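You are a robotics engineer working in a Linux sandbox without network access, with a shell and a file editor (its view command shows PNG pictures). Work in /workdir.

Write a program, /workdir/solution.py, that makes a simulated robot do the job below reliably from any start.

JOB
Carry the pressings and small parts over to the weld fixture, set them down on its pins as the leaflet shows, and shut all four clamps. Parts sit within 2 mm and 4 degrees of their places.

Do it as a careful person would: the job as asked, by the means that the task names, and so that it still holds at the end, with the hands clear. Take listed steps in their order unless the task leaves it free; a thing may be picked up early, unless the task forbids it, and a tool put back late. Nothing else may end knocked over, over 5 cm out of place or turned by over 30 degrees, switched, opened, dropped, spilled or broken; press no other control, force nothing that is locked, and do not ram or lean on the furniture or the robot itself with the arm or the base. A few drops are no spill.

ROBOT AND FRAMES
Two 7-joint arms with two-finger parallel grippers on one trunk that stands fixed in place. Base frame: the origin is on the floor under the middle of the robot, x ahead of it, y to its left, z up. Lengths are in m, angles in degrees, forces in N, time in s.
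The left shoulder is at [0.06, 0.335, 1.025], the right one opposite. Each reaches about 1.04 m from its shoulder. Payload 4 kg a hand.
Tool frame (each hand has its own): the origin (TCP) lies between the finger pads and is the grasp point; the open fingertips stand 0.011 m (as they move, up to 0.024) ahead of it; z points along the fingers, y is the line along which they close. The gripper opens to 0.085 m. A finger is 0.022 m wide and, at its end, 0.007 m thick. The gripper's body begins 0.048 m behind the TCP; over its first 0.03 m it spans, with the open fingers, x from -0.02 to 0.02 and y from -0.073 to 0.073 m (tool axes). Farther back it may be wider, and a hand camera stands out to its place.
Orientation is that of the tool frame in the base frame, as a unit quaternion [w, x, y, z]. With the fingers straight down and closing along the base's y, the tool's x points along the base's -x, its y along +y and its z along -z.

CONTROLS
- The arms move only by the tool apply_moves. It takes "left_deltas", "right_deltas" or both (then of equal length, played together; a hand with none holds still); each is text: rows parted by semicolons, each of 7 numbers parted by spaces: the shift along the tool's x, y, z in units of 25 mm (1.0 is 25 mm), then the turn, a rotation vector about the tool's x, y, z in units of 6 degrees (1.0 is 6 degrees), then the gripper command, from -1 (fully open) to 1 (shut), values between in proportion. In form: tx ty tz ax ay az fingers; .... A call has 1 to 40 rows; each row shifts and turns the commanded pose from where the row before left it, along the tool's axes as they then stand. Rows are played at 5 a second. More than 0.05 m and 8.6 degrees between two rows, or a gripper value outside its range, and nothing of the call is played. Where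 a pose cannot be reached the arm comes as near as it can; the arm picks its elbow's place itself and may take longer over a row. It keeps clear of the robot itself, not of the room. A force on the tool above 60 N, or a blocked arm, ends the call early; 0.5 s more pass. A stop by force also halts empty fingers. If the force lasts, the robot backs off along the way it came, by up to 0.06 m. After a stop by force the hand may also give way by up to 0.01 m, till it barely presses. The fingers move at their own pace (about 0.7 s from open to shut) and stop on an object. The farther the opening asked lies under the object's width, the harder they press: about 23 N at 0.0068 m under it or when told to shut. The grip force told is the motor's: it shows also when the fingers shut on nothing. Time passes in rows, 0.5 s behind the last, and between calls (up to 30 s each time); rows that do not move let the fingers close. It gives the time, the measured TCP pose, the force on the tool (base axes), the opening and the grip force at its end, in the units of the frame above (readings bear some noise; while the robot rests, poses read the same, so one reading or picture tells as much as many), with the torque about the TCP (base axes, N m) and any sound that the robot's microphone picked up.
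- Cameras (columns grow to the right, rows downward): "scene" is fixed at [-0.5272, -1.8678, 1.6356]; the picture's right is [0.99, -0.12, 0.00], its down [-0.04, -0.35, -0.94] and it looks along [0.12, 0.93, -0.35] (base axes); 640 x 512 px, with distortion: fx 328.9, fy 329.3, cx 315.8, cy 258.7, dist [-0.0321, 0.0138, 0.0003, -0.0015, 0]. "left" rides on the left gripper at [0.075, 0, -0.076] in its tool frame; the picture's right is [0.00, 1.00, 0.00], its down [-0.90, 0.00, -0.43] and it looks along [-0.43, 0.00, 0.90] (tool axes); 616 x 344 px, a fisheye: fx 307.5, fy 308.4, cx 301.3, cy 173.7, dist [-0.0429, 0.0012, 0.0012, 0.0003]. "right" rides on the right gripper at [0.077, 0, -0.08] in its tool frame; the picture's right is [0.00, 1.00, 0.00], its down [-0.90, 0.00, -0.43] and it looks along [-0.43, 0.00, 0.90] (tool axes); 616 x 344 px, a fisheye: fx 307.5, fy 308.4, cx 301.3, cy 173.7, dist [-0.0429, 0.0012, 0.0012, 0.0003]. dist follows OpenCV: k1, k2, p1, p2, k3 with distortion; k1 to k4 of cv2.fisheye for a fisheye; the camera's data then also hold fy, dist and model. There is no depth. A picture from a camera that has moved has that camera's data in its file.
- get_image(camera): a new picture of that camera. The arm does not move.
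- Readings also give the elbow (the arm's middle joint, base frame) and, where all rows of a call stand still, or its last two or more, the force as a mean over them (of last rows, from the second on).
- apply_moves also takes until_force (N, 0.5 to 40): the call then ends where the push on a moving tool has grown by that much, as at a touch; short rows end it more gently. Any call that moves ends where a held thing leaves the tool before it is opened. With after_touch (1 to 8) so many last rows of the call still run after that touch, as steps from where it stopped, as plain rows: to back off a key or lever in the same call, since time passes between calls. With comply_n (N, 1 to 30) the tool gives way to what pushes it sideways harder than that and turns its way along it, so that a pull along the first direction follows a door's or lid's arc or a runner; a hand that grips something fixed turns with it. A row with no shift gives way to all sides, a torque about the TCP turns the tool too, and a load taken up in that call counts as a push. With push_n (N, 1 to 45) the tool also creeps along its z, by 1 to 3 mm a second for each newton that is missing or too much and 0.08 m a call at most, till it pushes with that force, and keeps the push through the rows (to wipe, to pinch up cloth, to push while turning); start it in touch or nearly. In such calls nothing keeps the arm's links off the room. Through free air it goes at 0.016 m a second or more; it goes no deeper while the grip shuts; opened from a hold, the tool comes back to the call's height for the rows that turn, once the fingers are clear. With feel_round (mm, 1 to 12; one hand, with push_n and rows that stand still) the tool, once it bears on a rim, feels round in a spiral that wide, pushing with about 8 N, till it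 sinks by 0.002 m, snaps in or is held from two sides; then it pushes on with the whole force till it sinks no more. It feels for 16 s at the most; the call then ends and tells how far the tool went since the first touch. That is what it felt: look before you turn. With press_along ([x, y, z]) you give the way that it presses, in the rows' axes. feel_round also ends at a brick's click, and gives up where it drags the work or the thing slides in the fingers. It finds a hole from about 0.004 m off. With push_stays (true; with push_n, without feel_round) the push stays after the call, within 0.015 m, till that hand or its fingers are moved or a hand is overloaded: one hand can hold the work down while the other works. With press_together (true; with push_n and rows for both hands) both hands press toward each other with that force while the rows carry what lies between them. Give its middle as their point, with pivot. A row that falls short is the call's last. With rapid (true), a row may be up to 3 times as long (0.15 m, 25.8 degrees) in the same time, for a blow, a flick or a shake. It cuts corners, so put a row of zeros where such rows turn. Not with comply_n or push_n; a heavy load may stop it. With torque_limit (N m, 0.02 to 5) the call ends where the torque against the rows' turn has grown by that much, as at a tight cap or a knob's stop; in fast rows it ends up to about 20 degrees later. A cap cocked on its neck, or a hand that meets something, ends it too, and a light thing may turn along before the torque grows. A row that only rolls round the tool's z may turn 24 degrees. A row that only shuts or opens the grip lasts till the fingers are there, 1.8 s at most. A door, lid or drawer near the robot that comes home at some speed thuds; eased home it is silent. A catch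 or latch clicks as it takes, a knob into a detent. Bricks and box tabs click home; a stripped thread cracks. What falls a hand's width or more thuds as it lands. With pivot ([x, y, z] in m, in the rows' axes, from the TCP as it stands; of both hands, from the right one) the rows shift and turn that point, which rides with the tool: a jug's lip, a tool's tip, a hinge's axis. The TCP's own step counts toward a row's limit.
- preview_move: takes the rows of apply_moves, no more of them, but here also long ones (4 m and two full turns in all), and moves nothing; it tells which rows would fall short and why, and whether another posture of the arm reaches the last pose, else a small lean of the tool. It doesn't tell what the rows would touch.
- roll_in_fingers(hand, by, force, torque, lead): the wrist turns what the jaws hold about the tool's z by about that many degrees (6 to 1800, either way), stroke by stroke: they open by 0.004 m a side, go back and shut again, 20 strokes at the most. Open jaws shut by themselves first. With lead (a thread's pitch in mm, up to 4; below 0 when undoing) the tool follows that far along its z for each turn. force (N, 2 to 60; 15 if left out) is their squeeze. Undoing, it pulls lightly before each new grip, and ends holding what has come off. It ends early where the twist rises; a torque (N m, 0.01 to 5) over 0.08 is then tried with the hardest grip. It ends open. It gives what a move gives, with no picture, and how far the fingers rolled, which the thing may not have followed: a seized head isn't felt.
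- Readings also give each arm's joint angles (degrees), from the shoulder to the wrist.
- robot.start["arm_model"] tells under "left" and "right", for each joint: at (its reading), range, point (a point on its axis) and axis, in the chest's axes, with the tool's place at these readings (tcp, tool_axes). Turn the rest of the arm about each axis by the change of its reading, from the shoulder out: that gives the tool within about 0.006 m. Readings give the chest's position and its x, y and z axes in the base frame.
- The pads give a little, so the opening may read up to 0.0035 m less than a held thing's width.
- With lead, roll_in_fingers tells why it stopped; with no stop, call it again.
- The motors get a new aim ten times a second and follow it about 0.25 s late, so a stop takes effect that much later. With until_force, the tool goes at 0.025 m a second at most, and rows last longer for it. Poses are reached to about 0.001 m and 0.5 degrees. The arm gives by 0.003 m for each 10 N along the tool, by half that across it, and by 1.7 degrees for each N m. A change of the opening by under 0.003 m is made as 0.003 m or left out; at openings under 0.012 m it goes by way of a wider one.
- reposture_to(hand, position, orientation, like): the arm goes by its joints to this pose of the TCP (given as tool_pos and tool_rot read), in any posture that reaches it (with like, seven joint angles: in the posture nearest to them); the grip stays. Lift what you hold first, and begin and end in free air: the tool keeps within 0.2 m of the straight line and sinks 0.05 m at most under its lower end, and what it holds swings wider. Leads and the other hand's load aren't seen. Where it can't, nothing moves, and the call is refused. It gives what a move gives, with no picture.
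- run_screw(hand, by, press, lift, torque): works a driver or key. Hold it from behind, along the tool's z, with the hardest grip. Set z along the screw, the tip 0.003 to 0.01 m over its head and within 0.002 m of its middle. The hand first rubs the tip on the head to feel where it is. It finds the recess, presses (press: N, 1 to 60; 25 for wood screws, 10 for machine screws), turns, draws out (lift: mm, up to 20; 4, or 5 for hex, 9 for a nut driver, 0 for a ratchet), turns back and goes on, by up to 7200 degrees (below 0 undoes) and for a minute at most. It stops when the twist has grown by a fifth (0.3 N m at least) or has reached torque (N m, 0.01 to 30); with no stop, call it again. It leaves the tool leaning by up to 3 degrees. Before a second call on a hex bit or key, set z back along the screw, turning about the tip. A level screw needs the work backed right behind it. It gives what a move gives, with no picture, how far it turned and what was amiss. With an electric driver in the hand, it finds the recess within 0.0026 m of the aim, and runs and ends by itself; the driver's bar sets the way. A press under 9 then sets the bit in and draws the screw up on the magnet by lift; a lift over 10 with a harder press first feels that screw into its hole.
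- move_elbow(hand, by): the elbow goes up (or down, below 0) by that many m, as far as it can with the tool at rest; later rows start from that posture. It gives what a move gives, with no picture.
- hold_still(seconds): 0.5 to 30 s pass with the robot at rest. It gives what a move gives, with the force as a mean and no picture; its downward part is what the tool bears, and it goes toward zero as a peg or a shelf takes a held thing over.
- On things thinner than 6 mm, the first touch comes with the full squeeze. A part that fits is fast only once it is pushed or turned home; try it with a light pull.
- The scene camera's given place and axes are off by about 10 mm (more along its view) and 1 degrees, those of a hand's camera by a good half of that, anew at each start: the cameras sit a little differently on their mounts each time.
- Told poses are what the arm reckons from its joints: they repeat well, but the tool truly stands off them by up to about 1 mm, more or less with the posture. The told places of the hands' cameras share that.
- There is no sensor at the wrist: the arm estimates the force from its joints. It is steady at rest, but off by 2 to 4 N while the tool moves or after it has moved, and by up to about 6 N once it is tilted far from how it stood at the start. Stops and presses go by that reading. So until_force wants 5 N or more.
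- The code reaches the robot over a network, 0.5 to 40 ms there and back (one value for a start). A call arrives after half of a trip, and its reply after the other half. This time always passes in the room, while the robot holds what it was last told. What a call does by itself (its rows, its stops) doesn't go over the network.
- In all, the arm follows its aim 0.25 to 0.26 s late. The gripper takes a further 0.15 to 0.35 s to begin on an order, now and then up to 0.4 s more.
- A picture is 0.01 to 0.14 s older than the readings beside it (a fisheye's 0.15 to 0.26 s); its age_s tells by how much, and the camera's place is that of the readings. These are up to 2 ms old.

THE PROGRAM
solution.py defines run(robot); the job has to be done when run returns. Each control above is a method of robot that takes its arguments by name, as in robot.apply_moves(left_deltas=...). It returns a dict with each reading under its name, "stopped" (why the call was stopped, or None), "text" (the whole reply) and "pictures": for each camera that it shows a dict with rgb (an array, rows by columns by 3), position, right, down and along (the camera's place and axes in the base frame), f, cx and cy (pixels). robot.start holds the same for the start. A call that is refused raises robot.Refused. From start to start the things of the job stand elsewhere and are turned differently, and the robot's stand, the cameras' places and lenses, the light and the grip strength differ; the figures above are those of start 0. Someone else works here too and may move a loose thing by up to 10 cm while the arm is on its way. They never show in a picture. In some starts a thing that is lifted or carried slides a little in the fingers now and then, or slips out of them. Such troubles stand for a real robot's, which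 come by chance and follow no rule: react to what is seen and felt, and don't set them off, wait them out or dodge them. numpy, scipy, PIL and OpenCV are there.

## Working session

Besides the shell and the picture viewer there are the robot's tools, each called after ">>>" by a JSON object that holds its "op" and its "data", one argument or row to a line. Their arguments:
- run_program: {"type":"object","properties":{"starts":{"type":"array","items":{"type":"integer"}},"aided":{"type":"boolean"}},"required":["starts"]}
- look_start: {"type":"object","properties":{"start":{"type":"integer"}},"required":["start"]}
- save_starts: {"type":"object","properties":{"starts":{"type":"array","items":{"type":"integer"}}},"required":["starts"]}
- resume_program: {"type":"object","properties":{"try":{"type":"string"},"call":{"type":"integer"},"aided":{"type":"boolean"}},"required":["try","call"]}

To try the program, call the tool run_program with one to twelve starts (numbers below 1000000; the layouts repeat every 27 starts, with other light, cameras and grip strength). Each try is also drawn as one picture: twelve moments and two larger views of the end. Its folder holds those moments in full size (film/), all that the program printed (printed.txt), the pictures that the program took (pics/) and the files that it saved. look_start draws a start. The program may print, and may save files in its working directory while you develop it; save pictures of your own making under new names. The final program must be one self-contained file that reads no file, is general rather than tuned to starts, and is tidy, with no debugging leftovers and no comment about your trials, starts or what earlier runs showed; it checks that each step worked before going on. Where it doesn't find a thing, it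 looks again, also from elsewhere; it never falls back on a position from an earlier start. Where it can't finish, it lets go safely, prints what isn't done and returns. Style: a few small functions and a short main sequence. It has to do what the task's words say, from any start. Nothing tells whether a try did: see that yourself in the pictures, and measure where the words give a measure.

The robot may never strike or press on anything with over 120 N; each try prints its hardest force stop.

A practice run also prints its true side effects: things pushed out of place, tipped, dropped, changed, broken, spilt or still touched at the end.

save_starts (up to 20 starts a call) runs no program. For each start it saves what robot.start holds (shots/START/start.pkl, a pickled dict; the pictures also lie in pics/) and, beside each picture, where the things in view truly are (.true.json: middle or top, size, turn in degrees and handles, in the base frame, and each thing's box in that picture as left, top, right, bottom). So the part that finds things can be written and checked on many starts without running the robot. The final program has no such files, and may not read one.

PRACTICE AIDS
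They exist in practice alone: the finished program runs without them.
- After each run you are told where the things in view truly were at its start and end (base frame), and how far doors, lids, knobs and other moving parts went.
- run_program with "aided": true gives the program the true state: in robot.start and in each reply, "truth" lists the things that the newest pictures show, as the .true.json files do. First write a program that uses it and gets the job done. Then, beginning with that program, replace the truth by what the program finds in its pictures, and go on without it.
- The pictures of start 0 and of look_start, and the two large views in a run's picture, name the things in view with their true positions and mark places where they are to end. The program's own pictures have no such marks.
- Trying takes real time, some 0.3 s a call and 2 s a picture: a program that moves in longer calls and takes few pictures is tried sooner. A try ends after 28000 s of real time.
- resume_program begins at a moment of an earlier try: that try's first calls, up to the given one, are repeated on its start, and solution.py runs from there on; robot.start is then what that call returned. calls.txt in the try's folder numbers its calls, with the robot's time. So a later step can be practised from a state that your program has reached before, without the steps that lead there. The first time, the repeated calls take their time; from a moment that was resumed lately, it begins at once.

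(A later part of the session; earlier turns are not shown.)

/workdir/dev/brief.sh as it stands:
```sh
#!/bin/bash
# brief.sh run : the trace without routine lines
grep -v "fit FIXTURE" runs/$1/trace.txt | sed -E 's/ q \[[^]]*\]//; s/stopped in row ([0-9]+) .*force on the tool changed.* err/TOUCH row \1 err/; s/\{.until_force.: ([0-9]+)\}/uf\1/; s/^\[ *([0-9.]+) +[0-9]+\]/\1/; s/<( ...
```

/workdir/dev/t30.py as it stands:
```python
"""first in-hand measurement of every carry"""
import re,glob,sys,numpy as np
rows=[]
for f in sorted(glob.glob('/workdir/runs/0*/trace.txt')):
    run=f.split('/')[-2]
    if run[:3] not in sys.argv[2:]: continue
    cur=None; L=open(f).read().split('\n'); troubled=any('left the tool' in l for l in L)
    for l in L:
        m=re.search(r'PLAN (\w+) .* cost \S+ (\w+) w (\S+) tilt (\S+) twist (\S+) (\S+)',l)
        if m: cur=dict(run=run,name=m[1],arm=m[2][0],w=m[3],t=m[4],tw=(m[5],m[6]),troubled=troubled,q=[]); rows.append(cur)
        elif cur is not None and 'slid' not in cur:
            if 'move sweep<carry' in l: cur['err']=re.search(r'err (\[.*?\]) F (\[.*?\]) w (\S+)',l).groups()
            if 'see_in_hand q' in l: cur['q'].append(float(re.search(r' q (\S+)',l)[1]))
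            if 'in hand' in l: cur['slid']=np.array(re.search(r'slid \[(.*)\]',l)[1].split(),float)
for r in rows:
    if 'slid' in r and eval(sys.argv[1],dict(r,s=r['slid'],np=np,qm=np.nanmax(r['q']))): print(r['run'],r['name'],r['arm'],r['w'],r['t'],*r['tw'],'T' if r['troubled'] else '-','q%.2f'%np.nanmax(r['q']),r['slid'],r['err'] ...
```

```bash
cd /workdir && cat src/60_bench.py src/70_job.py
```

```text
# ---------------------------------------------------------------- what stands on the bench

SPOTS = [(-130, 430), (50, 450), (60, 230), (-130, 220), (-130, 0), (-130, -220), (60, -230), (50, -450), (-130, -430)]
SLANTS = (55, 50), (0, 0), (55, -50), (55, 0), (45, 85), (45, -85), (25, 0), (35, 40), (35, -40)
LEANS = 0, 18, -18, 36, -36
FAINT, LIKELY, FOUND, SURE = .32, .41, .44, .56
Sighting = namedtuple('Sighting', 'merit pose lie')


class Unfinished(Exception):
    pass


class Part:
    def __init__(self, kind):
        self.kind, self.lie, self.pose, self.seat, self.last_seen = kind, kind.lies[0], None, None, None
        self.tried, self.misses = [], []

    def is_upright(self):
        return self.lie is self.kind.lies[0]

    def lose(self):
        if self.pose is not None:
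            self.pose, self.last_seen = None, self.pose[:3, 3]

    def doubt(self, arm, hold):
        """A cost for a hold like one that has not brought this part to its seat."""
        return sum(5 / (1 + strides(hold.pose, plan.hold.pose, 10) / 2) for plan in self.tried if plan.arm is arm)

    def miss(self):
        """Notes that the part could not be taken where and as it seemed to lie."""
        self.misses.append((self.pose, self.lie))

    def misses_near(self, pose):
        return [lie for place, lie in self.misses if np.linalg.norm((place - pose)[:3, 3]) < 10]

    def sighting(self, merit, pose):
        """Where lies look alike, upright is the likeliest. A place and a lie that have led to nothing count for less."""
        trust = .75 ** sum(1 + (lie is self.lie) for lie in self.misses_near(pose))
        return Sighting(trust * (merit + .02 * self.is_upright()) + (1 - trust) * (FAINT - .02), pose, self.lie)


def ranked(sightings, least):
    return sorted((seen for seen in sightings if seen.merit > least), key=lambda seen: -seen.merit)


def levelled(pose):
    """A pose that lies about level on the bench or on a rack, made exactly so."""
    for z in (BENCH, BENCH + RACK_TOP):
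        if tilt_of(pose) < 2 and abs(pose[2, 3] - z) < 4:
            return shift(*pose[:2, 3], z) @ turn(z=heading(pose[:3, 0]))
    return pose


def guesses(ground, lie, rest, count):
    """The best (score, pose) of a part that rests in some way, turned about the upright."""
    yaws = np.arange(0, lie.period, min(15, 600 / lie.shape.size))
    return [(score, pose @ rest) for score, pose in ground.search(edge_template(lie.shape, rest), yaws, count, 15)]


def paint_search(views, frame, half, yaws):
    return Ground(views, warm_patches, frame, half, 3, 270).search(paint_template, yaws, 1, 0)[0]


class Bench:
    """The fixture, its levers and the parts as last seen, and the arms that work on them."""

    def __init__(self, robot):
        readings = dict(robot.start)
        self.all_arms = [Arm(robot, name, readings) for name in ('left', 'right')]
        self.arms, self.fixture = self.all_arms, None
        self.parts = [Part(kind) for kind in KINDS for _ in kind.seats]
        self.levers = dict.fromkeys(CLAMPS, LEVER_OPEN)

    def things(self, *without):
        """(shape, pose) of all that is known, but for some parts, levers or shapes."""
        things = [(FIXTURE, FIXTURE, self.fixture), (RACKS, RACKS, self.fixture)]
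        things += [(clamp, LEVER, self.fixture @ lever_pose(clamp, angle)) for clamp, angle in self.levers.items()]
        things += [(part, part.lie.shape, part.pose) for part in self.parts if part.pose is not None]
        return [(shape, pose) for key, shape, pose in things if key not in without]

    def room(self, without):
        """The leaflet leans back from a line behind the plate, or behind the part that is to be taken."""
        foot = 110.
        if without in self.parts:
            foot = max(foot, put(inv(self.fixture) @ without.pose, without.lie.shape.corners)[:, 0].max() + 10)
        return Room(self.things(without), self.fixture, foot)

    def use(self, arm):
        """Parks all arms but one, or all for None."""
        for other in self.all_arms:
            if not other.parked and (other is not arm or arm.is_wound_up()):
                other.park()
        if arm is not None and arm.parked:
            arm.unpark()

    def spots(self):
        return [put(self.fixture, (x, y, 10)) for x, y in SPOTS]

    def nearest_arm(self, point):
        return min(self.arms, key=lambda arm: np.linalg.norm(point - arm.shoulder))

    def look_at(self, point, distance=290, arm=None, **how):
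        """A list of one view of a point, or of none if it is out of reach."""
        arm = arm or self.nearest_arm(point)
        pose = arm.viewpoint(point, distance, **how)
        if pose is None:
            return []
        self.use(arm)
        arm.asked = 85.
        arm.sweep(pose)
        return [arm.look()]

    def calibrate(self, arm, first):
        """Solves the fixture's pose together with the mount of an arm's camera. Gives the views."""
        views = []
        for swings in ((0, -40, 40), (-20, 20), (-55, 55)):
            for swing in swings:
                views += self.look_at(put(self.fixture, (0, 0, 40)), 280, arm, swing=swing, roll=.9 * swing, best_tilt=35)
            arm.mount[:] = 0
            pose = paint_search(views, self.fixture, (60, 60), np.arange(-8, 8.1, 1))[1]
            for seen, reaches in ((views, (14, 12, 10, 8, 6, 5, 4, 3)), (views + [first], REACHES)):
                pose, agreed = fit(FIXTURE, pose, seen, (8, 8, 0, 0, 0, 2), self.things(FIXTURE), reaches,
                                   mount_slack=(6, 6, 10, .7, .7, .7))
            if agreed > .45:
                for _ in range(2):
                    fit(OPEN_PADS, shift(), [view.of_hand() for view in views], (0,) * 6, mount_slack=(20, 20, 30, 0, 0, 0))
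                    pose = fit(FIXTURE, pose, views, (8, 8, 2, 0, 0, 2), self.things(FIXTURE), mount_slack=(0, 0, 0, .7, .7, .7))[0]
                self.fixture = pose
                return views
        raise Unfinished('the fixture was not found')

    def explore(self):
        """Finds the fixture, calibrates the hand cameras on it and looks for the parts."""
        first = {arm: arm.look() for arm in self.arms}
        self.fixture = paint_search(list(first.values()), shift(550, 0, BENCH), (450, 850), np.arange(-90, 91, 2.5))[1]
        self.use(None)
        self.arms = [arm for arm in self.arms if any(self.nearest_arm(spot) is arm for spot in self.spots())]
        views = []
        for arm in self.arms[::-1]:
            views += self.calibrate(arm, first[arm])
            views += [view for spot in self.spots()[::-arm.side] if self.nearest_arm(spot) is arm for view in self.look_at(spot)]
        ground = self.ground(views)
        for part in self.parts:
            part.pose = next((seen.pose for seen in ranked(self.match(ground, part, part.lie), FOUND)), None)

    def refit(self, part, pose, views, slack, reaches=REACHES):
        """A part's pose and agreement from the views that show it best."""
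        shape, covers = part.lie.shape, self.things(part)
        points = put(pose, shape.skin[::len(shape.skin) // 150])
        shown = [view.shows(points, covers) for view in views]
        worth = np.array([len(k) ** 2 / np.linalg.norm(view.pose[:3, 3] - pose[:3, 3]) ** 3 * (len(k) > len(points) / 5)
                          for view, k in zip(views, shown)])
        if not worth.any():
            return pose, np.nan
        first = worth.argmax()
        best = [k for k in np.argsort(-worth) if views[k].mount is views[first].mount and worth[k] > worth[first] / 4][:3]
        pose, agreed = fit(shape, pose, [views[k] for k in best], slack, covers, reaches)
        if len(best) > 1:
            each = [fit(shape, pose, [views[k]], (1, 1, 0, 0, 0, 0), covers, (3, 2)) for k in best]
            each = [agreed - .15 * max(0, np.linalg.norm(own - pose) - 1.2) for own, agreed in each]
            agreed = np.average(np.nan_to_num(each), weights=worth[best])
        colours = views[first].sample(views[first].project(points[shown[first]])[None])
        warm_or_glaring = np.maximum(warmth(colours), colours[..., 0] > 240).mean() > .12
        return pose, agreed - .3 * (part.kind.warm and not warm_or_glaring)

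    def under(self, points):
        """Which points lie in or under something known, the levers aside."""
        return hidden(points, points[0] + (0, 0, 5000), self.things(*CLAMPS))

    def could_lie(self, part, pose):
        """Whether there is room for a part at a pose, clear of the leaflet, and something to bear it if it is level."""
        points, skin = put(pose, part.lie.shape.points), put(pose, part.lie.shape.skin[::7])
        x, y, _ = put(inv(self.fixture), points.mean(0))
        crowded = x > 175 and abs(y) < 200 or self.under(points + (0, 0, 3)).mean() > .3 or any(
            np.linalg.norm(put(other.pose, other.lie.shape.points).mean(0) - points.mean(0)) < 14
            for other in self.parts if other.pose is not None and (other.seat is None or other.kind is part.kind))
        return not crowded and (pose[2, 3] < BENCH + 5 or tilt_of(pose) > 5 or (self.under(skin - (0, 0, 4)) > self.under(skin)).any())

    def ground(self, views, near=None):
        """The edges in the views that nothing known accounts for, all over the bench or near a Sighting."""
        views = [view.without(self.things()) for view in views]
        if near is None:
            return Ground(views, edge_directions, self.fixture @ shift(x=-20), (220, 580), 2, 170)
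        return Ground(views, edge_directions, shift(*near.pose[:2, 3], BENCH), [max(30, near.lie.shape.size // 2)] * 2, 2, 170)

    def match(self, ground, part, lie):
        """The Sightings of a part in a lie."""
        sightings, best, part.lie = [], FAINT, lie
        for rest in part.kind.rests:
            slack = (5, 5, 8, 5, 5, 5) if part.kind.rests is ON_RACK else (5, 5, min(1, rest[2, 3]), 0, 0, 5)
            for score, guess in guesses(ground, lie, rest, 3 if lie.shape.size > 100 else 14):
                if score > best - .2 and self.could_lie(part, guess):
                    for mistaken in (0, 90)[:1 + (40 < lie.shape.size < 60)]:
                        pose, agreed = self.refit(part, guess @ turn(z=mistaken), ground.views, slack)
                        sightings.append(part.sighting((score + agreed) / 2, levelled(pose)))
                        best = max(best, sightings[-1].merit)
            if best > SURE:
                break
        return sightings

    def match_leaning(self, ground, part, lie):
        """The Sightings of a part that is propped up on something: from the bench or, if it is long, from higher up."""
        sightings, part.lie, room, long = [], lie, self.room(None), lie.shape.size > 100
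        tilts = [(x, y) for x in ((0, 14, -14) if long else LEANS) for y in LEANS if np.hypot(x, y) < 45]
        rests = [shift(z=z) @ lie.shape.resting(turn(*tilt)) for tilt in tilts for z in range(0, 1 + 88 * long, 22)]
        found = sorted((guesses(ground, lie, rest, 1)[0] for rest in rests if rest[2, 3] < 115), key=lambda guess: -guess[0])
        for score, pose in found if long else found[:5]:
            for reaches in ((12, 10, 8, 6, 4) if long else REACHES, REACHES):
                pose, agreed = self.refit(part, pose, ground.views, (5, 5, 5, 8, 8, 8), reaches)
            height = lie.shape.foot(pose)[2] - BENCH
            propped = -5 < height < 5 + 100 * long and room.tree.query(put(pose, lie.shape.skin))[0].min() < 3
            if propped and 8 * (not long) < tilt_of(pose) < 45 and self.could_lie(part, pose):
                sightings.append(part.sighting((score + agreed) / 2 - .05, pose))
        return sightings

    def search(self, ground, part):
        """The Sightings of a part in any lie, the best first."""
        return ranked((seen for lie in part.kind.lies for seen in self.match(ground, part, lie)), FAINT)

    def inspect(self, part, seen):
        """The Sightings of a part about where it was seen, from close by and from the three sides that show most of it."""
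        points, views = put(seen.pose, seen.lie.shape.skin[::25]), []
        arm, room = self.nearest_arm(points.mean(0)), self.room(None)
        ways = [way for slant in SLANTS for way in close_looks(room, arm, points, *slant)[:1]]
        ways.sort(key=lambda way: round(3 * hidden(points, (way[1] @ CAMERA)[:3, 3], self.things()).mean()))
        for high, pose in ways[:3]:
            self.use(arm)
            arm.asked = 85.
            views += [arm.look()] if arm.sweep(high) and arm.go(pose) else []
            arm.climb([high])
        ground = self.ground(views, seen)
        found = self.search(ground, part)
        if seen.lie.shape.size > 40 and not ranked(found, SURE):
            found += [leaning for lie in part.kind.lies for leaning in self.match_leaning(ground, part, lie)]
        return found

    def seek(self, part, least=FAINT):
        """Looks for a part where it was last, then all over the bench, then from other sides. True if it is found."""
        rounds = [(max(least, enough), [(spot, swing) for spot in self.spots()]) for enough, swing in ((LIKELY, 0), (LIKELY, 45), (0, -45))]
        views, inspected, found, hunches = [], [], [], []
        if part.last_seen is not None:
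            rounds.insert(0, (SURE, [(np.r_[part.last_seen[:2], BENCH + 10], swing) for swing in (-40, 40)]))
            hunches = [Sighting(0, shift(*part.last_seen[:2], BENCH + 60), part.lie)] * int(part.lie.shape.size > 100)
        for count, (enough, looks) in enumerate(rounds, 1):
            views += [view for spot, swing in looks for view in self.look_at(spot, swing=swing, best_tilt=25 + abs(swing) // 4)]
            for seen in self.search(self.ground(views), part) + hunches:
                place = seen.pose[:3, 3]
                if len(inspected) < 2 * count and not ranked(found, SURE) and all(np.linalg.norm(place - p) > 25 for p in inspected):
                    inspected.append(place)
                    found += self.inspect(part, seen)
            if ranked(found, enough):
                _, part.pose, part.lie = ranked(found, enough)[0]
                return True
        return False

    def seat_under(self, part):
        """The number of the seat on which a loose part happens to sit as it should, or None."""
        for seat, place in enumerate(part.kind.seats):
            miss = between(self.fixture @ place, part.pose)
            askew = abs(wrap(miss[5], part.lie.period)) * (part.lie.period > 15)
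            if part.is_upright() and np.linalg.norm(miss[:3]) < 4 and askew < 3:
                return seat
        return None

    def fixture_in(self, view):
        """The fixture's pose as one view has it, which is where that hand has to go."""
        pose, agreed = fit(FIXTURE, self.fixture, [view], (2, 2, .3, .1, .1, .3), self.things(FIXTURE), (5, 3, 2, 2))
        return pose if agreed > .3 else self.fixture

    def see_lever(self, clamp, view):
        """Measures a lever's angle as the one at which its handle covers most red and least else. False if it isn't seen."""
        hinge, angles = self.fixture_in(view) @ CLAMPS[clamp], np.arange(0, LEVER_OPEN + 1, 2.5)
        red = redness(view.smooth)
        covered = [red[view.inside(put(hinge @ turn(y=-angle), LEVER.solids[0].points)) & view.clear > 0] for angle in angles]
        best = np.argmax([(pixels - .4).sum() for pixels in covered])
        seen = len(covered[best]) > 100 and covered[best].mean() > .6
        if seen:
            self.levers[clamp] = angles[best] if angles[best] < LEVER_OPEN - 15 else LEVER_OPEN
        return seen

    def see_levers(self, views):
        for view in views:
            for clamp in CLAMPS:
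                self.see_lever(clamp, view)


# ---------------------------------------------------------------- the job

ATTEMPTS = 12
LAY_BYS = [(x, s * y) for x, y in ((-165, 0), (-165, 30), (-160, 230), (-160, 290), (-90, 260), (-160, 370), (-160, 450),
                                   (-110, 510), (0, 520), (0, 300)) for s in SIDES]


def lay_bys(bench, room, part, landing):
    """The free places on the bench for a part that is set down in the pose landing, turned any way."""
    shape, period = part.lie.shape, part.lie.period if part.is_upright() else 360
    places = [bench.fixture @ shift(x, y) @ turn(z=yaw) @ landing for x, y in LAY_BYS for yaw in range(0, period, 45)]
    return [place for place in places if room.is_free(shape, place)
            and put(inv(bench.fixture) @ place, shape.corners)[:, 0].min() > BENCH_EDGE + 20]


def choose_plan(bench, part, seat):
    """A plan to a seat and that seat, or a plan to a lay-by and None: to right the part, or to take it anew there."""
    room, lie, arms = bench.room(part), part.lie, bench.arms
    if part.is_upright():
        holds, goals = lie.holds, alike(bench.fixture @ part.kind.seats[seat], lie.period)
    else:
        holds, goals, seat = lie.turns, lay_bys(bench, room, part, lie.righted), None
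    goals = [(0 if seat is not None else np.linalg.norm((goal - part.pose)[:2, 3]) / 100, goal) for goal in goals]
    cost, plan = plan_move(room, arms, part, holds, goals)
    if cost > 18:
        places = [place for place in lay_bys(bench, room, part, shift()) if np.linalg.norm(place - part.pose) > 60]
        detour, other = plan_move(room, arms, part, lie.holds, list(zip(prospects(arms, part, holds, goals, places), places)))
        if detour + 10 < cost:
            return other, None
    return plan, seat


def measure(bench, part, view):
    """The pose in which a loose part best fits a view, near to where it was, and its agreement."""
    slack = np.r_[4, 4, [.2 * (tilt_of(part.pose) > 1)] * 3, 5 * (part.lie.period > 15)]
    best = bench.refit(part, part.pose, [view], slack)
    for offset in ((4, 0), (-4, 0), (0, 4), (0, -4)) if best[1] < .6 else ():
        other = bench.refit(part, shift(*offset) @ part.pose, [view], slack)
        best = other if other[1] > best[1] + .08 else best
    return best


def close_in(bench, part, plan):
    """Comes down over a part and measures it. Gives the plan set to it, or None if the part isn't where it was."""
    arm, part.pose = plan.arm, plan.start
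    bench.use(arm)
    arm.asked = 85.
    for k, move in ((3, arm.sweep), (2, arm.go)):
        pose, agreed = measure(bench, part, arm.look()) if move(plan.approach[k]) else (None, 0)
        if agreed < .22:
            arm.climb(plan.approach)
            part.miss()
            return None
        fix, part.pose, arm.asked = pose @ inv(part.pose), pose, plan.hold.wide
        plan = plan._replace(start=pose, approach=[fix @ p for p in plan.approach], lift=[fix @ p for p in plan.lift])
    return plan


def pick_up(part, plan):
    """Closes the hand on a part and lifts it clear. True if the fingers stop at its width and keep it."""
    arm = plan.arm
    if arm.feel(*plan.approach[2::-1]):
        arm.grip(0)
    if not arm.holds(plan.hold.width):
        part.miss()
        return False
    return arm.feel(*plan.lift[1:3], force=20) and arm.is_loaded()


def set_down(plan, down, up):
    """Lowers what the hand may hold along one way, till it touches, lets go and leaves along another."""
    arm = plan.arm
    arm.grip(arm.asked)
    if arm.is_loaded():
        arm.feel(*(pose for pose in down[::-1] if pose[2, 3] < arm.tool[2, 3] - 1))
    arm.grip(plan.hold.wide)
    arm.climb(up)


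def see_in_hand(part, plan, view):
    """A carried part's pose in the tool frame. It can have slid and tipped only between the pads."""
    hold, shape, thin = inv(plan.start) @ plan.lift[0], part.lie.shape, plan.hold.width < 3
    planned = view.tool @ inv(hold)
    grasp = planned @ shift(*put(hold, (0, 0, 15))) @ turn(z=heading(hold[:3, 1]) - 90)

    def trial(slide):
        pose, agreed = fit(shape, grasp @ slide @ inv(grasp) @ planned, [view], (.5, .4, .7, .5 * thin, shape.size / 100, 0),
                           reaches=(9, 6, 4, 3, 2), about=grasp)
        return (max(0, 7 - 10 * agreed), pose) if agreed > .25 else (5, planned)

    slides = [(0, shift()), (1, shift(z=-5)), (1.5, shift(z=-10))] + [(1, turn(x=s * 6)) for s in SIDES if thin]
    slides += [(1 + 8 * pitch / shape.size, shift(z=-pitch / 4) @ turn(y=s * pitch)) for pitch in (8, 16, 24, 32) for s in SIDES]
    return inv(view.tool) @ best_of(trial, slides)[1]


def lower(bench, part, plan):
    """Lines a held part up over its pins and lowers it. Gives its seat as that hand's camera has it, or None."""
    arm, fix, held = plan.arm, shift(), inv(plan.lift[0]) @ plan.start

    def tool_at(k, aside=0.):
        pose = shift(*aside * np.cross(arm.tool[:3, 1], (0, 0, 1))) @ fix @ plan.lower[k] @ inv(plan.hold.pose)
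        tool = rolled(arm, pose @ inv(held), pose[:3, 3], part.kind.roll + 3, 0)
        return pose @ inv(held) if tool is None else tool

    for aside in (0, 0, 2.5, -2.5):
        for _ in range(3):
            view = arm.look()
            held, fix = see_in_hand(part, plan, view), bench.fixture_in(view) @ inv(bench.fixture)
            lined_up = np.linalg.norm(between(arm.tool, tool_at(2)) / (1, 1, 1, .7, .7, .7)) < 2
            if not (arm.is_loaded() and (lined_up or arm.go(tool_at(2)))):
                return None
            if lined_up:
                break
        arm.feel(tool_at(2, aside), tool_at(0, aside))
        if arm.tool[2, 3] < tool_at(0)[2, 3] + 15 or not arm.feel(tool_at(2, aside), force=25) and not arm.is_loaded():
            return fix @ plan.goal
    return None


def let_go(bench, part, plan, goal):
    """Opens the hand, draws it up and tells whether the part is seen to sit at its goal."""
    arm = plan.arm
    arm.grip(plan.hold.wide)
    arm.go(*(shift(*(arm.tool - plan.retreat[0])[:3, 3]) @ pose for pose in plan.retreat[1:3]))
    views = [arm.look()]
    arm.climb(plan.retreat)
    bench.see_levers(views)
    for swing in (35, -35, None):
        pose, agreed = bench.refit(part, goal, views, (.3, .3, .6, .3, .3, .5))
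        miss = between(goal, pose)
        if agreed > .25 and np.hypot(*miss[:2]) < 2.5 and abs(miss[2]) < 4 and np.hypot(*miss[3:5]) < 5:
            return True
        views = bench.look_at(goal[:3, 3], 220, arm, swing=swing, best_tilt=50) if swing else []
    return False


def put_back(bench, part, plan):
    """Draws the hand up, takes what it still holds back to where it lay, and looks whether a lever was knocked."""
    arm = plan.arm
    arm.climb([shift(z=plan.lower[3][2, 3] - arm.tool[2, 3]) @ arm.tool])
    if arm.is_loaded():
        arm.sweep(plan.lift[3])
    part.pose = arm.tool
    if arm.is_loaded():
        set_down(plan, plan.lift, plan.approach)
        part.pose = plan.start
    bench.see_levers(bench.look_at(put(bench.fixture, (0, 0, 40)), arm=arm))


def install(bench, part, plan):
    """Sets a held part down on its pins. True if it is seen there, or was felt to go there and is seen nowhere else."""
    goal = lower(bench, part, plan)
    if goal is None:
        put_back(bench, part, plan)
        return False
    felt, part.pose = plan.arm.is_loaded(), plan.goal
    if let_go(bench, part, plan, goal):
        return True
    part.lose()
    return felt and not bench.seek(part, SURE)


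def carry(bench, part, plan, seated):
    """One try at a plan, which ends with the hand empty and clear. True if the part sits on its pins then."""
    part.tried.append(plan)
    plan = close_in(bench, part, plan)
    if plan is None:
        return False
    way = skim(bench.room(part), part, plan)
    if not pick_up(part, plan):
        set_down(plan, plan.lift, plan.approach)
    elif not (plan.arm.sweep(plan.lower[3], way) and plan.arm.is_loaded()):
        put_back(bench, part, plan)
    elif seated:
        return install(bench, part, plan)
    else:
        set_down(plan, plan.lower, plan.retreat)
        part.pose, part.tried = plan.goal, []
    return False


def drag(bench, part):
    """Draws a part that can't be taken where it lies a little way toward the open, under the shut fingertips."""
    plan = plan_drag(bench.room(part), bench.arms, part)
    part.miss()
    if plan is not None:
        arm, approach, step = plan
        bench.use(arm)
        arm.asked = 0.
        if arm.sweep(approach[3]) and arm.go(approach[2]):
            if not arm.feel(approach[1], approach[0], shift(z=-10) @ approach[0], force=6):
                arm.feel(shift(z=-1.5) @ arm.tool, shift(*step - (0, 0, 1.5)) @ arm.tool, force=25)
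            arm.go(shift(z=6) @ arm.tool, shift(z=6) @ approach[0], *approach[1:], step=10, until_force=20)


def advance(bench, part, seat):
    """One step with a loose part: to a seat if it can go there, else to where or how it will be easier to take."""
    plan, seat = choose_plan(bench, part, seat)
    if plan is None or len(part.misses_near(part.pose)) % 3 == 2:
        drag(bench, part)
    elif carry(bench, part, plan, seat is not None):
        part.pose, part.lie, part.seat = plan.goal, part.kind.lies[0], seat
        return
    part.lose()


def loose_parts(bench, kind):
    """The parts of a kind that are not on a seat, from left to right. Those that are lost are looked for first."""
    parts = [part for part in bench.parts if part.kind is kind and part.seat is None]
    for part in parts:
        if part.pose is None and not bench.seek(part):
            raise Unfinished(f'a {kind.name} was not found')
        part.seat = bench.seat_under(part)
    return sorted((part for part in parts if part.seat is None), key=lambda part: -(inv(bench.fixture) @ part.pose)[1, 3])


def assemble(bench, kind):
    """Sets the parts of a kind down on their seats, with all clamps open."""
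    for _ in range(ATTEMPTS * len(kind.seats)):
        for part in loose_parts(bench, kind)[:1]:
            for clamp in (clamp for clamp, angle in bench.levers.items() if angle < LEVER_OPEN):
                set_clamp(bench, clamp, LEVER_OPEN)
            advance(bench, part, min(set(range(len(kind.seats))) - {other.seat for other in bench.parts if other.kind is kind}))
    if loose_parts(bench, kind):
        raise Unfinished(f'a {kind.name} could not be set down')


def swing_lever(bench, clamp, arm, approach, swing, retreat):
    """Takes a clamp's lever by its handle and swings it, unless it is seen to stand elsewhere than was planned."""
    angle = bench.levers[clamp]
    bench.use(arm)
    arm.asked = 85.
    view = arm.look() if arm.sweep(approach[3]) else None
    if view is None or bench.see_lever(clamp, view) and abs(bench.levers[clamp] - angle) > 10:
        return
    fix, arm.asked = bench.fixture_in(view) @ inv(bench.fixture), 36.
    if arm.go(fix @ approach[2]) and arm.feel(fix @ approach[1], fix @ approach[0]):
        arm.grip(0)
        arm.feel(*(fix @ pose for pose in swing[1:]), force=35)
    arm.grip(36.)
    at_end = np.linalg.norm(arm.tool - swing[-1]) < 15
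    arm.climb([fix @ pose for pose in retreat] if at_end else [shift(z=TRAVEL + 30 - arm.tool[2, 3]) @ arm.tool])
    arm.grip(85.)


def set_clamp(bench, clamp, angle):
    """Swings a clamp's lever until it is seen to stand at an angle."""
    for _ in range(4):
        hinge = bench.fixture @ CLAMPS[clamp]
        plan = plan_clamp(bench.room(clamp), bench.arms, hinge, (bench.levers[clamp], angle - 1))
        if plan is None:
            break
        swing_lever(bench, clamp, *plan)
        from_aside = (view for swing in (40, -40) for view in bench.look_at(put(hinge, (0, 0, 40)), arm=plan[0], swing=swing))
        if any(bench.see_lever(clamp, view) for view in chain([plan[0].look()], from_aside)) and abs(bench.levers[clamp] - angle) < 10:
            return
    raise Unfinished(f'the {clamp} lever could not be moved')


def give_up(bench, reason):
    """Sets down whatever a hand still holds, and tells what is not done."""
    for arm in (arm for arm in bench.arms if arm.is_loaded()):
        above = arm.aim = arm.tool
        arm.feel(shift(z=BENCH + 25 - above[2, 3]) @ above)
        arm.grip(min(85., arm.opening + 15))
        arm.go(shift(z=max(0, TRAVEL - above[2, 3])) @ above)
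    left = [part.kind.name for part in bench.parts if part.seat is None]
    left += [f'{clamp} clamp' for clamp, angle in bench.levers.items() if angle >= LEVER_SHUT + 10]
    print(f'Stopped ({reason}). Not done: {", ".join(left)}.')


def run(robot):
    bench = Bench(robot)
    try:
        bench.explore()
        for kind in KINDS:
            assemble(bench, kind)
        for clamp in CLAMPS:
            set_clamp(bench, clamp, LEVER_SHUT)
    except (Unfinished, robot.Refused) as reason:
        give_up(bench, reason)
    bench.use(None)
```

```bash
cd /workdir && python3 dev/story.py $(ls runs | grep '^029_') 2>&1 | cut -c1-330; python3 dev/t30.py "name=='CROSS'" 029 2>&1 | tail -30 | cut -c1-200
```

```text
== 029_start209

== 029_start210

== 029_start211
359.5 NUT 101,-254 y-8 c1.1 r w19 t20>-0,-70| W19.2 FAIL:lower:touch
== 029_start212

== 029_start213

== 029_start214

== 029_start218

== 029_start225

== 029_start227
324.7 BRACKET -159,9 y160 c7.9 r w48 t10>-0,-70| W49.1 FAIL:sweep:left => #55 BRACKET -180,17 y7 (:.73) TRUE 
459.8 NUT -150,-104 y29 c6.0 l w19 t50>0,70| W19.2 FAIL:sweep:left => #78 NUT2 -65,12 y141 (1:.34 2:.53) TRUE 
592.5 NUT2 -65,12 y141 cinf|NUT2 -65,12 y141 cinf| FAIL:DRAGPLAN NUT2 [-65.2 11.5 15.7] yaw 140.7 tilt 0.0 right [-77.5 3.5 61.] yaw 29.8 tilt 125.0 [-35. 0. 0.] FAIL:drag:touch => #83 NUT -88,6 y-3 (:.74 1:.51 2:.35) TRUE 
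== 029_start231
86.3 FLOOR -0,383 y90 c8.2 l w2 t44>0,-0| W1.6 FAIL:sweep:left => #24 FLOOR 1,377 y90 (:.75) TRUE 
431.4 NUT -187,-87 y20 c1.0 l w19 t20>-0,-70| W0.0 => #71 NUT -142,-31 y28 (:.74 1:.52 2:.35) TRUE 
== 029_start235

== 029_start236

Traceback (most recent call last):
  File "/workdir/dev/t30.py", line 16, in <module>
    if 'slid' in r and eval(sys.argv[1],dict(r,s=r['slid'],np=np,qm=np.nanmax(r['q']))): print(r['run'],r['name'],r['arm'],r['w'],r['t'],*r['tw'],'T' if r['troubled'] else '-','q%.2f'%np.nanmax(r['q']
                                                                    ~~~~~~~~~^^^^^^^^
ValueError: zero-size array to reduction operation maximum which has no identity
```

```bash
cd /workdir && python3 dev/story.py 028_start208 028_start163 028_start198 2>&1 | cut -c1-420; cat src/50_plans.py
```

```text
== 028_start208
85.8 FLOOR -0,383 y90 c8.1 l w2 t44>0,0| W1.9 DROP 15,291 => #24 FLOOR 87,384 y-93 (:.59) TRUE [87. 375 13.] y-3 t180
158.2 FLOOR 87,384 y-93 cinf|FLOOR 87,384 y-93 cinf| FAIL:DRAGPLAN FLOOR [87.2 383.5 24.] yaw -92.6 tilt 0.0 left [84.7 369.6 76.8] yaw -0.2 tilt 155.0 [0. 35. 0.] => #44 FLOOR 87,384 y-93 (:.49 ~:.46 :.46 ~:.43) TRUE [87. 375 13.] y-3 t180
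401.1 FLOOR 87,384 y-93 cinf|FLOOR 87,384 y-93 cinf| FAIL:DRAGPLAN FLOOR [86.7 383.8 24.] yaw -92.6 tilt 0.0 left [84.2 370. 76.8] yaw -0.2 tilt 155.0 [0. 35. 0.] => #67 FLOOR -99,-552 y-90 (~:.38 :.44 :.41 ~:.40) TRUE [87. 375 13.] y-3 t180
727.1 FLOOR -99,-552 y-90 c14.9 r w2 t44>0,-0| => #91 FLOOR 86,372 y88 (:.44 ~:.38 :.50 ~:.44) TRUE [87. 375 13.] y-3 t180
1095.3 FLOOR 86,372 y88 c11.4 l w2 t36>-0,0| W0.0 => #116 FLOOR 86,383 y-92 (:.43 ~:.12 :.44 ~:.38) TRUE [87. 375 13.] y-3 t180 >>> Stopped (a floor pressing could not be set down). Not do
== 028_start163
86.8 FLOOR -2,383 y90 c7.3 l w2 t44>0,0| W1.5 DROP 11,299 => #24 FLOOR 32,361 y-106 (:.56) TRUE [32 355 13] y-16 t180
161.5 FLOOR 32,361 y-106 cinf|FLOOR 32,361 y-106 cinf| FAIL:DRAGPLAN FLOOR [32.5 361.1 22.6] yaw -105.9 tilt 3.9 FAIL:sweep:reach FAIL:detour:reach => #47 FLOOR 32,362 y-106 (:.43 ~:.26 :.43 ~:.40) TRUE [32 355 13] y-16 t180
488.5 FLOOR 32,362 y-106 cinf|FLOOR 32,362 y-106 cinf| FAIL:DRAGPLAN FLOOR [32.2 361.8 22.5] yaw -105.8 tilt 2.9 left [33.5 348.7 72.2] yaw 0.2 tilt 170.0 [0. 35. 0.] FAIL:sweep:reach FAIL:detour:reach FAIL:sweep:reach FAIL:detour:reach => #67 FLOOR 36,361 y-106 (:.44 ~:.37 :.43 ~:.37) TRUE [32 355 13] y-16 t180
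802.4 FLOOR 36,361 y-106 cinf|FLOOR 36,361 y-106 cinf| FAIL:DRAGPLAN FLOOR [36. 361.1 10.2] yaw -105.5 tilt 2.9 => #90 FLOOR -93,-671 y90 (:.43 ~:.31 :.40 ~:.38) TRUE [32 355 13] y-16 t180
1142.6 FLOOR -93,-671 y90 cinf|FLOOR -93,-671 y90 cinf| FAIL:DRAGPLAN FLOOR [-93.1 -671.3 -11.2] yaw 90.1 tilt 8.2 => #113 FLOOR -172,-772 y-180 (:.38 ~:.36 :.41 ~:.15) TRUE [32 355 13] y-16 t180 >>> Stopped (a floor pressing could not be set down). Not do
== 028_start198
88.8 FLOOR -0,384 y90 c8.2 l w2 t44>0,-0| W1.6 DROP 35,164 => #39 FLOOR 56,38 y64 (~:.53 ~:.50 :.42 ~:.14) TRUE 
364.7 FLOOR 56,38 y64 c16.0 l w2 t36>0,0| W1.6 FAIL:sweep:left => #47 FLOOR 137,58 y-4 (:.65) TRUE [144 56 26] y-94 t10
492.3 FLOOR 137,58 y-4 cinf|FLOOR 137,58 y-4 cinf| FAIL:DRAGPLAN FLOOR [136.6 58.1 13.7] yaw -3.9 tilt 8.5 => #67 FLOOR 137,58 y-4 (:.54 ~:.50 :.54 ~:.50) TRUE [144 56 26] y-94 t10
720.8 FLOOR 137,58 y-4 cinf|FLOOR 137,58 y-4 cinf| FAIL:DRAGPLAN FLOOR [136.6 58.1 13.7] yaw -3.8 tilt 8.5 => #87 FLOOR 147,57 y176 (:.43 ~:.41 :.44 ~:.41) TRUE [144 56 26] y-94 t10
983.5 FLOOR 147,57 y176 cinf|FLOOR 147,57 y176 cinf| FAIL:DRAGPLAN FLOOR [147.1 57.1 4.1] yaw 175.5 tilt 1.8 => #107 FLOOR 137,58 y-4 (:.43 ~:.41 :.43 ~:.41) TRUE [144 56 26] y-94 t10 >>> Stopped (a floor pressing could not be set down). Not do


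# ---------------------------------------------------------------- planning

TRAVEL = BENCH + 170
NONE = np.inf, None
Plan = namedtuple('Plan', 'arm hold start approach lift goal lower retreat')


def best_of(trial, options):
    """The cheapest of the options (cost, *arguments), as (cost, result); trial gives their further cost and result."""
    best = NONE
    for cost, *arguments in sorted(options, key=lambda option: option[0]):
        if cost > best[0] - .5:
            break
        more, result = trial(*arguments)
        best = (cost + more, result) if cost + more < best[0] else best
    return best


class Room:
    """What stands in a hand's way: things as (shape, pose), the bench, and the leaflet, which leans back from its foot."""

    def __init__(self, things, fixture, foot):
        self.tree = cKDTree(np.vstack([put(pose, shape.skin) for shape, pose in things]), balanced_tree=False)
        self.local, self.slope = inv(fixture), inv(fixture @ shift(x=foot) @ turn(y=-54))

    def brink(self, point):
        """A cost for a load near the bench's edge."""
        return max(0, BENCH_EDGE + 70 - put(self.local, point)[0]) / 6

    def gap(self, balls, poses):
        centres = np.array([put(pose, balls[:, :3]) for pose in poses])
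        gaps = np.minimum(centres[..., 2] - BENCH, put(self.slope, centres)[..., 2])
        for group in (balls[:, 3] < 12, balls[:, 3] >= 12):
            near = self.tree.query(centres[:, group], distance_upper_bound=balls[group, 3].max(initial=0) + 7)[0]
            gaps[:, group] = np.minimum(gaps[:, group], near)
        return (gaps - balls[:, 3]).min()

    def risk(self, balls, poses):
        gap = self.gap(balls, poses)
        return max(0, 6 - gap) ** 2 / 3 if gap > -1 else np.inf

    def brush(self, points, poses):
        """A cost for a load's points that come nearer to something than they were at first."""
        gaps = self.tree.query(np.array([put(pose, points) for pose in poses]), distance_upper_bound=6)[0].min(1)
        return max(0, min(gaps[0], 5) - gaps.min()) ** 2 * 1.5

    def is_free(self, shape, pose):
        return np.isinf(self.tree.query(put(pose, shape.points), distance_upper_bound=28)[0]).all()


def close_looks(room, arm, points, tilt, swing):
    """The ways (pose overhead, pose under it) by which a hand can come to look at some points, the nearest first."""
    distances = 150 + np.ptp(points, axis=0).max() + np.arange(0, 200, 20)
    poses = [arm.facing(points.mean(0), distance, tilt, swing) for distance in distances]
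    ways = [(shift(z=max(0, OVERHEAD - pose[2, 3])) @ pose, pose) for pose in poses]
    return [way for way in ways if all(arm.reaches(pose, 15) and abs(arm.twist(pose)) < 100 for pose in way)
            and room.gap(hand_balls(85) + (0, 0, 0, 10), path_through(way, 10)) > 0]


def rolled(arm, tool, pivot, limit, margin=8.):
    """The tool's pose, rolled about a point as little as the arm's reach needs, or None."""
    axis = np.cross(tool[:3, 1], (0, 0, 1))
    for angle in sorted(np.arange(-int(limit), int(limit) + 1), key=abs):
        pose = shift(*pivot) @ turn(*axis * angle) @ shift(*-pivot) @ tool
        if arm.reaches(pose, margin):
            return pose
    return None


def rise(arm, tool, pivot, offset, roll):
    """The way from a tool pose by an offset, up to a pause (over the pins, if on them) and on to the travel height."""
    height, high = pivot[2] + offset[2], pivot[2] > BENCH + 35
    pause = max(height + 15, BENCH + PIN_TIP + 11) if high else height + 45
    moves = [shift(*offset) @ shift(z=z - height) for z in (height, pause, TRAVEL)]
    limits = roll, 1.3 * (roll if high else 10), 25
    way = [rolled(arm, move @ tool, put(move, pivot), limit) for move, limit in zip(moves, limits)]
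    return None if any(pose is None for pose in way) else [tool] + way


def way_out(room, arm, tool, pivot, opening, offsets, roll, load=None):
    """The best way up from a tool pose for a hand, and for a load given as points in the tool frame."""
    def trial(offset):
        way = rise(arm, tool, pivot, offset, roll)
        if way is None:
            return NONE
        path = path_through(way, 8)
        risk = room.risk(hand_balls(opening), path)
        if load is not None and risk < np.inf:
            risk += room.brush(load, [tool] + path_through(way, 4))
        return risk, way
    risk = room.risk(hand_balls(opening), [tool])
    more, way = best_of(trial, offsets) if risk < np.inf else NONE
    return max(risk, more), way


def finger_offsets(tool):
    """(cost, offset) of the ways by which open fingers leave a part: up, back along the fingers, or low and back."""
    back = np.cross(tool[:3, 1], (0, 0, 1))
    return [(0, np.zeros(3)), (1, -55 * tool[:3, 2]), (3, 45 * back + (0, 0, 12))]


def load_offsets(tool):
    """A load may also be drawn aside first, out from under something."""
    return finger_offsets(tool) + [(3 + far / 30, put(turn(z=a), (far, 0, 8))) for far in (25, 50, 90) for a in range(0, 360, 45)]


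def alike(pose, period):
    return [pose @ turn(z=angle) for angle in range(0, 360, period)]


def stations(arm, places, hold, roll, drops):
    """(cost, part pose, tool pose) for each of the places (cost, part pose) that an arm reaches with a hold."""
    for cost, pose in places:
        level = pose @ hold.pose
        if arm.strain(level) < np.inf and level[2, 2] < -.3:
            for drop in drops:
                tool = rolled(arm, shift(z=drop) @ level, pose[:3, 3] + (0, 0, drop), roll)
                if tool is not None:
                    yield cost + arm.strain(tool) + np.linalg.norm(between(tool, level)[3:]) + drop / 2, pose, tool


def prospects(arms, part, holds, goals, places):
    """For each place, about what it would cost to bring a part from there to one of the goals."""
    def least(arm, hold, poses):
        return min((station[0] for station in stations(arm, poses, hold, part.kind.roll, [0])), default=np.inf)

    endings = sorted(((hold.cost + least(arm, hold, goals), arm, hold) for arm in arms for hold in holds), key=lambda e: e[0])
    return [best_of(lambda arm, hold: (least(arm, hold, [(0, pose) for pose in alike(place, part.lie.period)]), None), endings)[0]
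            for place in places]


def plan_move(room, arms, part, holds, goals):
    """The best way to bring a part to one of the goals (cost, pose) in one of the holds, as (cost, Plan)."""
    shape, roll = part.lie.shape, part.kind.roll

    def trial(arm, hold):
        def pick(pose, tool):
            cost, approach = way_out(room, arm, tool, pose[:3, 3], hold.wide, finger_offsets(tool), roll)
            if approach is None:
                return NONE
            load = put(inv(tool) @ pose, shape.points[::2])
            more, lift = way_out(room, arm, tool, pose[:3, 3], hold.width, load_offsets(tool), roll, load)
            return max(cost, more), (pose, approach, lift)

        def place(pose, tool):
            cost, lower = way_out(room, arm, tool, shape.foot(pose), hold.width, finger_offsets(tool)[:1], roll)
            if lower is None:
                return NONE
            more, retreat = way_out(room, arm, tool, shape.foot(pose), hold.wide, finger_offsets(tool), roll)
            return max(cost, more), (pose, lower, retreat)

        cost, picked = best_of(pick, stations(arm, [(0, pose) for pose in alike(part.pose, part.lie.period)], hold, roll, [0]))
        more, placed = best_of(place, stations(arm, goals, hold, roll, (0, 3, 6, 9))) if picked else NONE
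        return (cost + more, Plan(arm, hold, *picked, *placed)) if placed else NONE

    return best_of(trial, [(hold.cost + arm.parked + part.doubt(arm, hold), arm, hold) for arm in arms for hold in holds])


def straightened(arm, arc):
    """An arc on which the TCP swings out as little as the arm's reach allows."""
    places = np.array([pose[:3, 3] for pose in arc])
    bulges = places - np.linspace(places[0], places[-1], len(arc))
    ways = ([shift(*-share * bulge) @ pose for bulge, pose in zip(bulges, arc)] for share in (1, .75, .5, .25))
    return next((way for way in ways if all(arm.reaches(pose, 8) for pose in way[1:-1])), arc)


def skim(room, part, plan):
    """The way from over a part to over its goal, as low as the room allows, so that the part can't fall far."""
    load = put(inv(plan.lift[0]) @ plan.start, part.lie.shape.points[::4])
    balls = np.vstack([hand_balls(plan.hold.width), np.c_[load, np.linalg.norm(load, axis=1) / 5]]) + (0, 0, 0, 10)

    def leeway(pose):
        """The least and the most that a pose may be raised."""
        rises = [z for z in range(40, -129, -8) if z == 0 or plan.arm.reaches(shift(z=z) @ pose, 8)]
        return next((z for z, lower in zip(rises, rises[1:]) if room.gap(balls, [shift(z=lower) @ pose]) < 0), rises[-1]), rises[0]

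    level = straightened(plan.arm, [plan.lift[3], *plan.arm.arc(plan.lift[3], plan.lower[3])])
    least, most = np.transpose([leeway(pose) for pose in level])
    return [shift(z=z) @ pose for z, pose in zip(np.minimum(maximum_filter1d(least, 3), most), level)]


def plan_drag(room, arms, part):
    """The best (arm, approach, step) to put shut fingertips on a part and drag it a step toward the open."""
    points = put(part.pose, part.lie.shape.skin[::5])
    middle = points.mean(0)
    top = shift(*middle[:2], points[np.argsort(np.linalg.norm(points - middle, axis=1))[:len(points) // 2], 2].max())
    body = np.insert(points[points[:, 2] > points[:, 2].min() + 7], 3, 2, axis=1)
    steps = [put(turn(z=a), (35, 0, 0)) for a in range(0, 360, 30)]
    steps = [(room.risk(body, [shift(*step * s) for s in (.4, .7, 1)]) + room.brink(middle + step)
              + 30 - np.linalg.norm(put(room.local, middle + step)) / 10, step) for step in steps]

    def trial(arm, tool):
        cost, approach = way_out(room, arm, tool, top[:3, 3], 0, finger_offsets(tool), 0)
        more, step = NONE if approach is None else best_of(
            lambda step: (room.risk(hand_balls(0), [shift(*step * s) @ tool for s in (.25, .5, .75, 1)]), step), steps)
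        return cost + more, (arm, approach, step)

    tools = [(tilt / 10, top @ turn(z=bearing) @ on_tips(tilt, 0)) for tilt in (10, 25, 40, 55) for bearing in range(0, 360, 30)]
    return best_of(trial, [(cost + arm.strain(tool), arm, tool) for arm in arms for cost, tool in tools if arm.reaches(tool, 45)])[1]


def plan_clamp(room, arms, hinge, angles):
    """The best (arm, approach, swing, retreat) to take a lever by its handle's sides and swing it between two angles."""
    def trial(arm, facing, tilts):
        swing = [shift(*put(hinge @ turn(y=-a), (0, 0, 68)))
                 @ lean(heading(hinge[:3, 0]) + 90 - 90 * facing, facing * np.interp(a, (-1, LEVER_OPEN), tilts))
                 @ shift(z=12 - fingertip(17)) for a in np.linspace(*angles, 13)]
        strain = max(arm.strain(pose) if arm.reaches(pose, 8) else np.inf for pose in swing)
        if strain == np.inf:
            return NONE
        (cost, approach), (more, retreat) = (
            way_out(room, arm, pose, put(pose, (0, 0, 25)) - (0, 0, 10), 36, finger_offsets(pose), 0) for pose in (swing[0], swing[-1]))
        return strain + max(cost, more, room.risk(hand_balls(17), swing)), (arm, approach, swing, retreat)

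    return best_of(trial, [((60 - low + high) / 10 + arm.parked, arm, facing, (high, low)) for arm in arms
                           for facing in SIDES for low in range(-10, 61, 10) for high in range(max(low - 60, -50), low + 1, 10)
                           if min(facing * low, facing * high) >= -10])[1]
```

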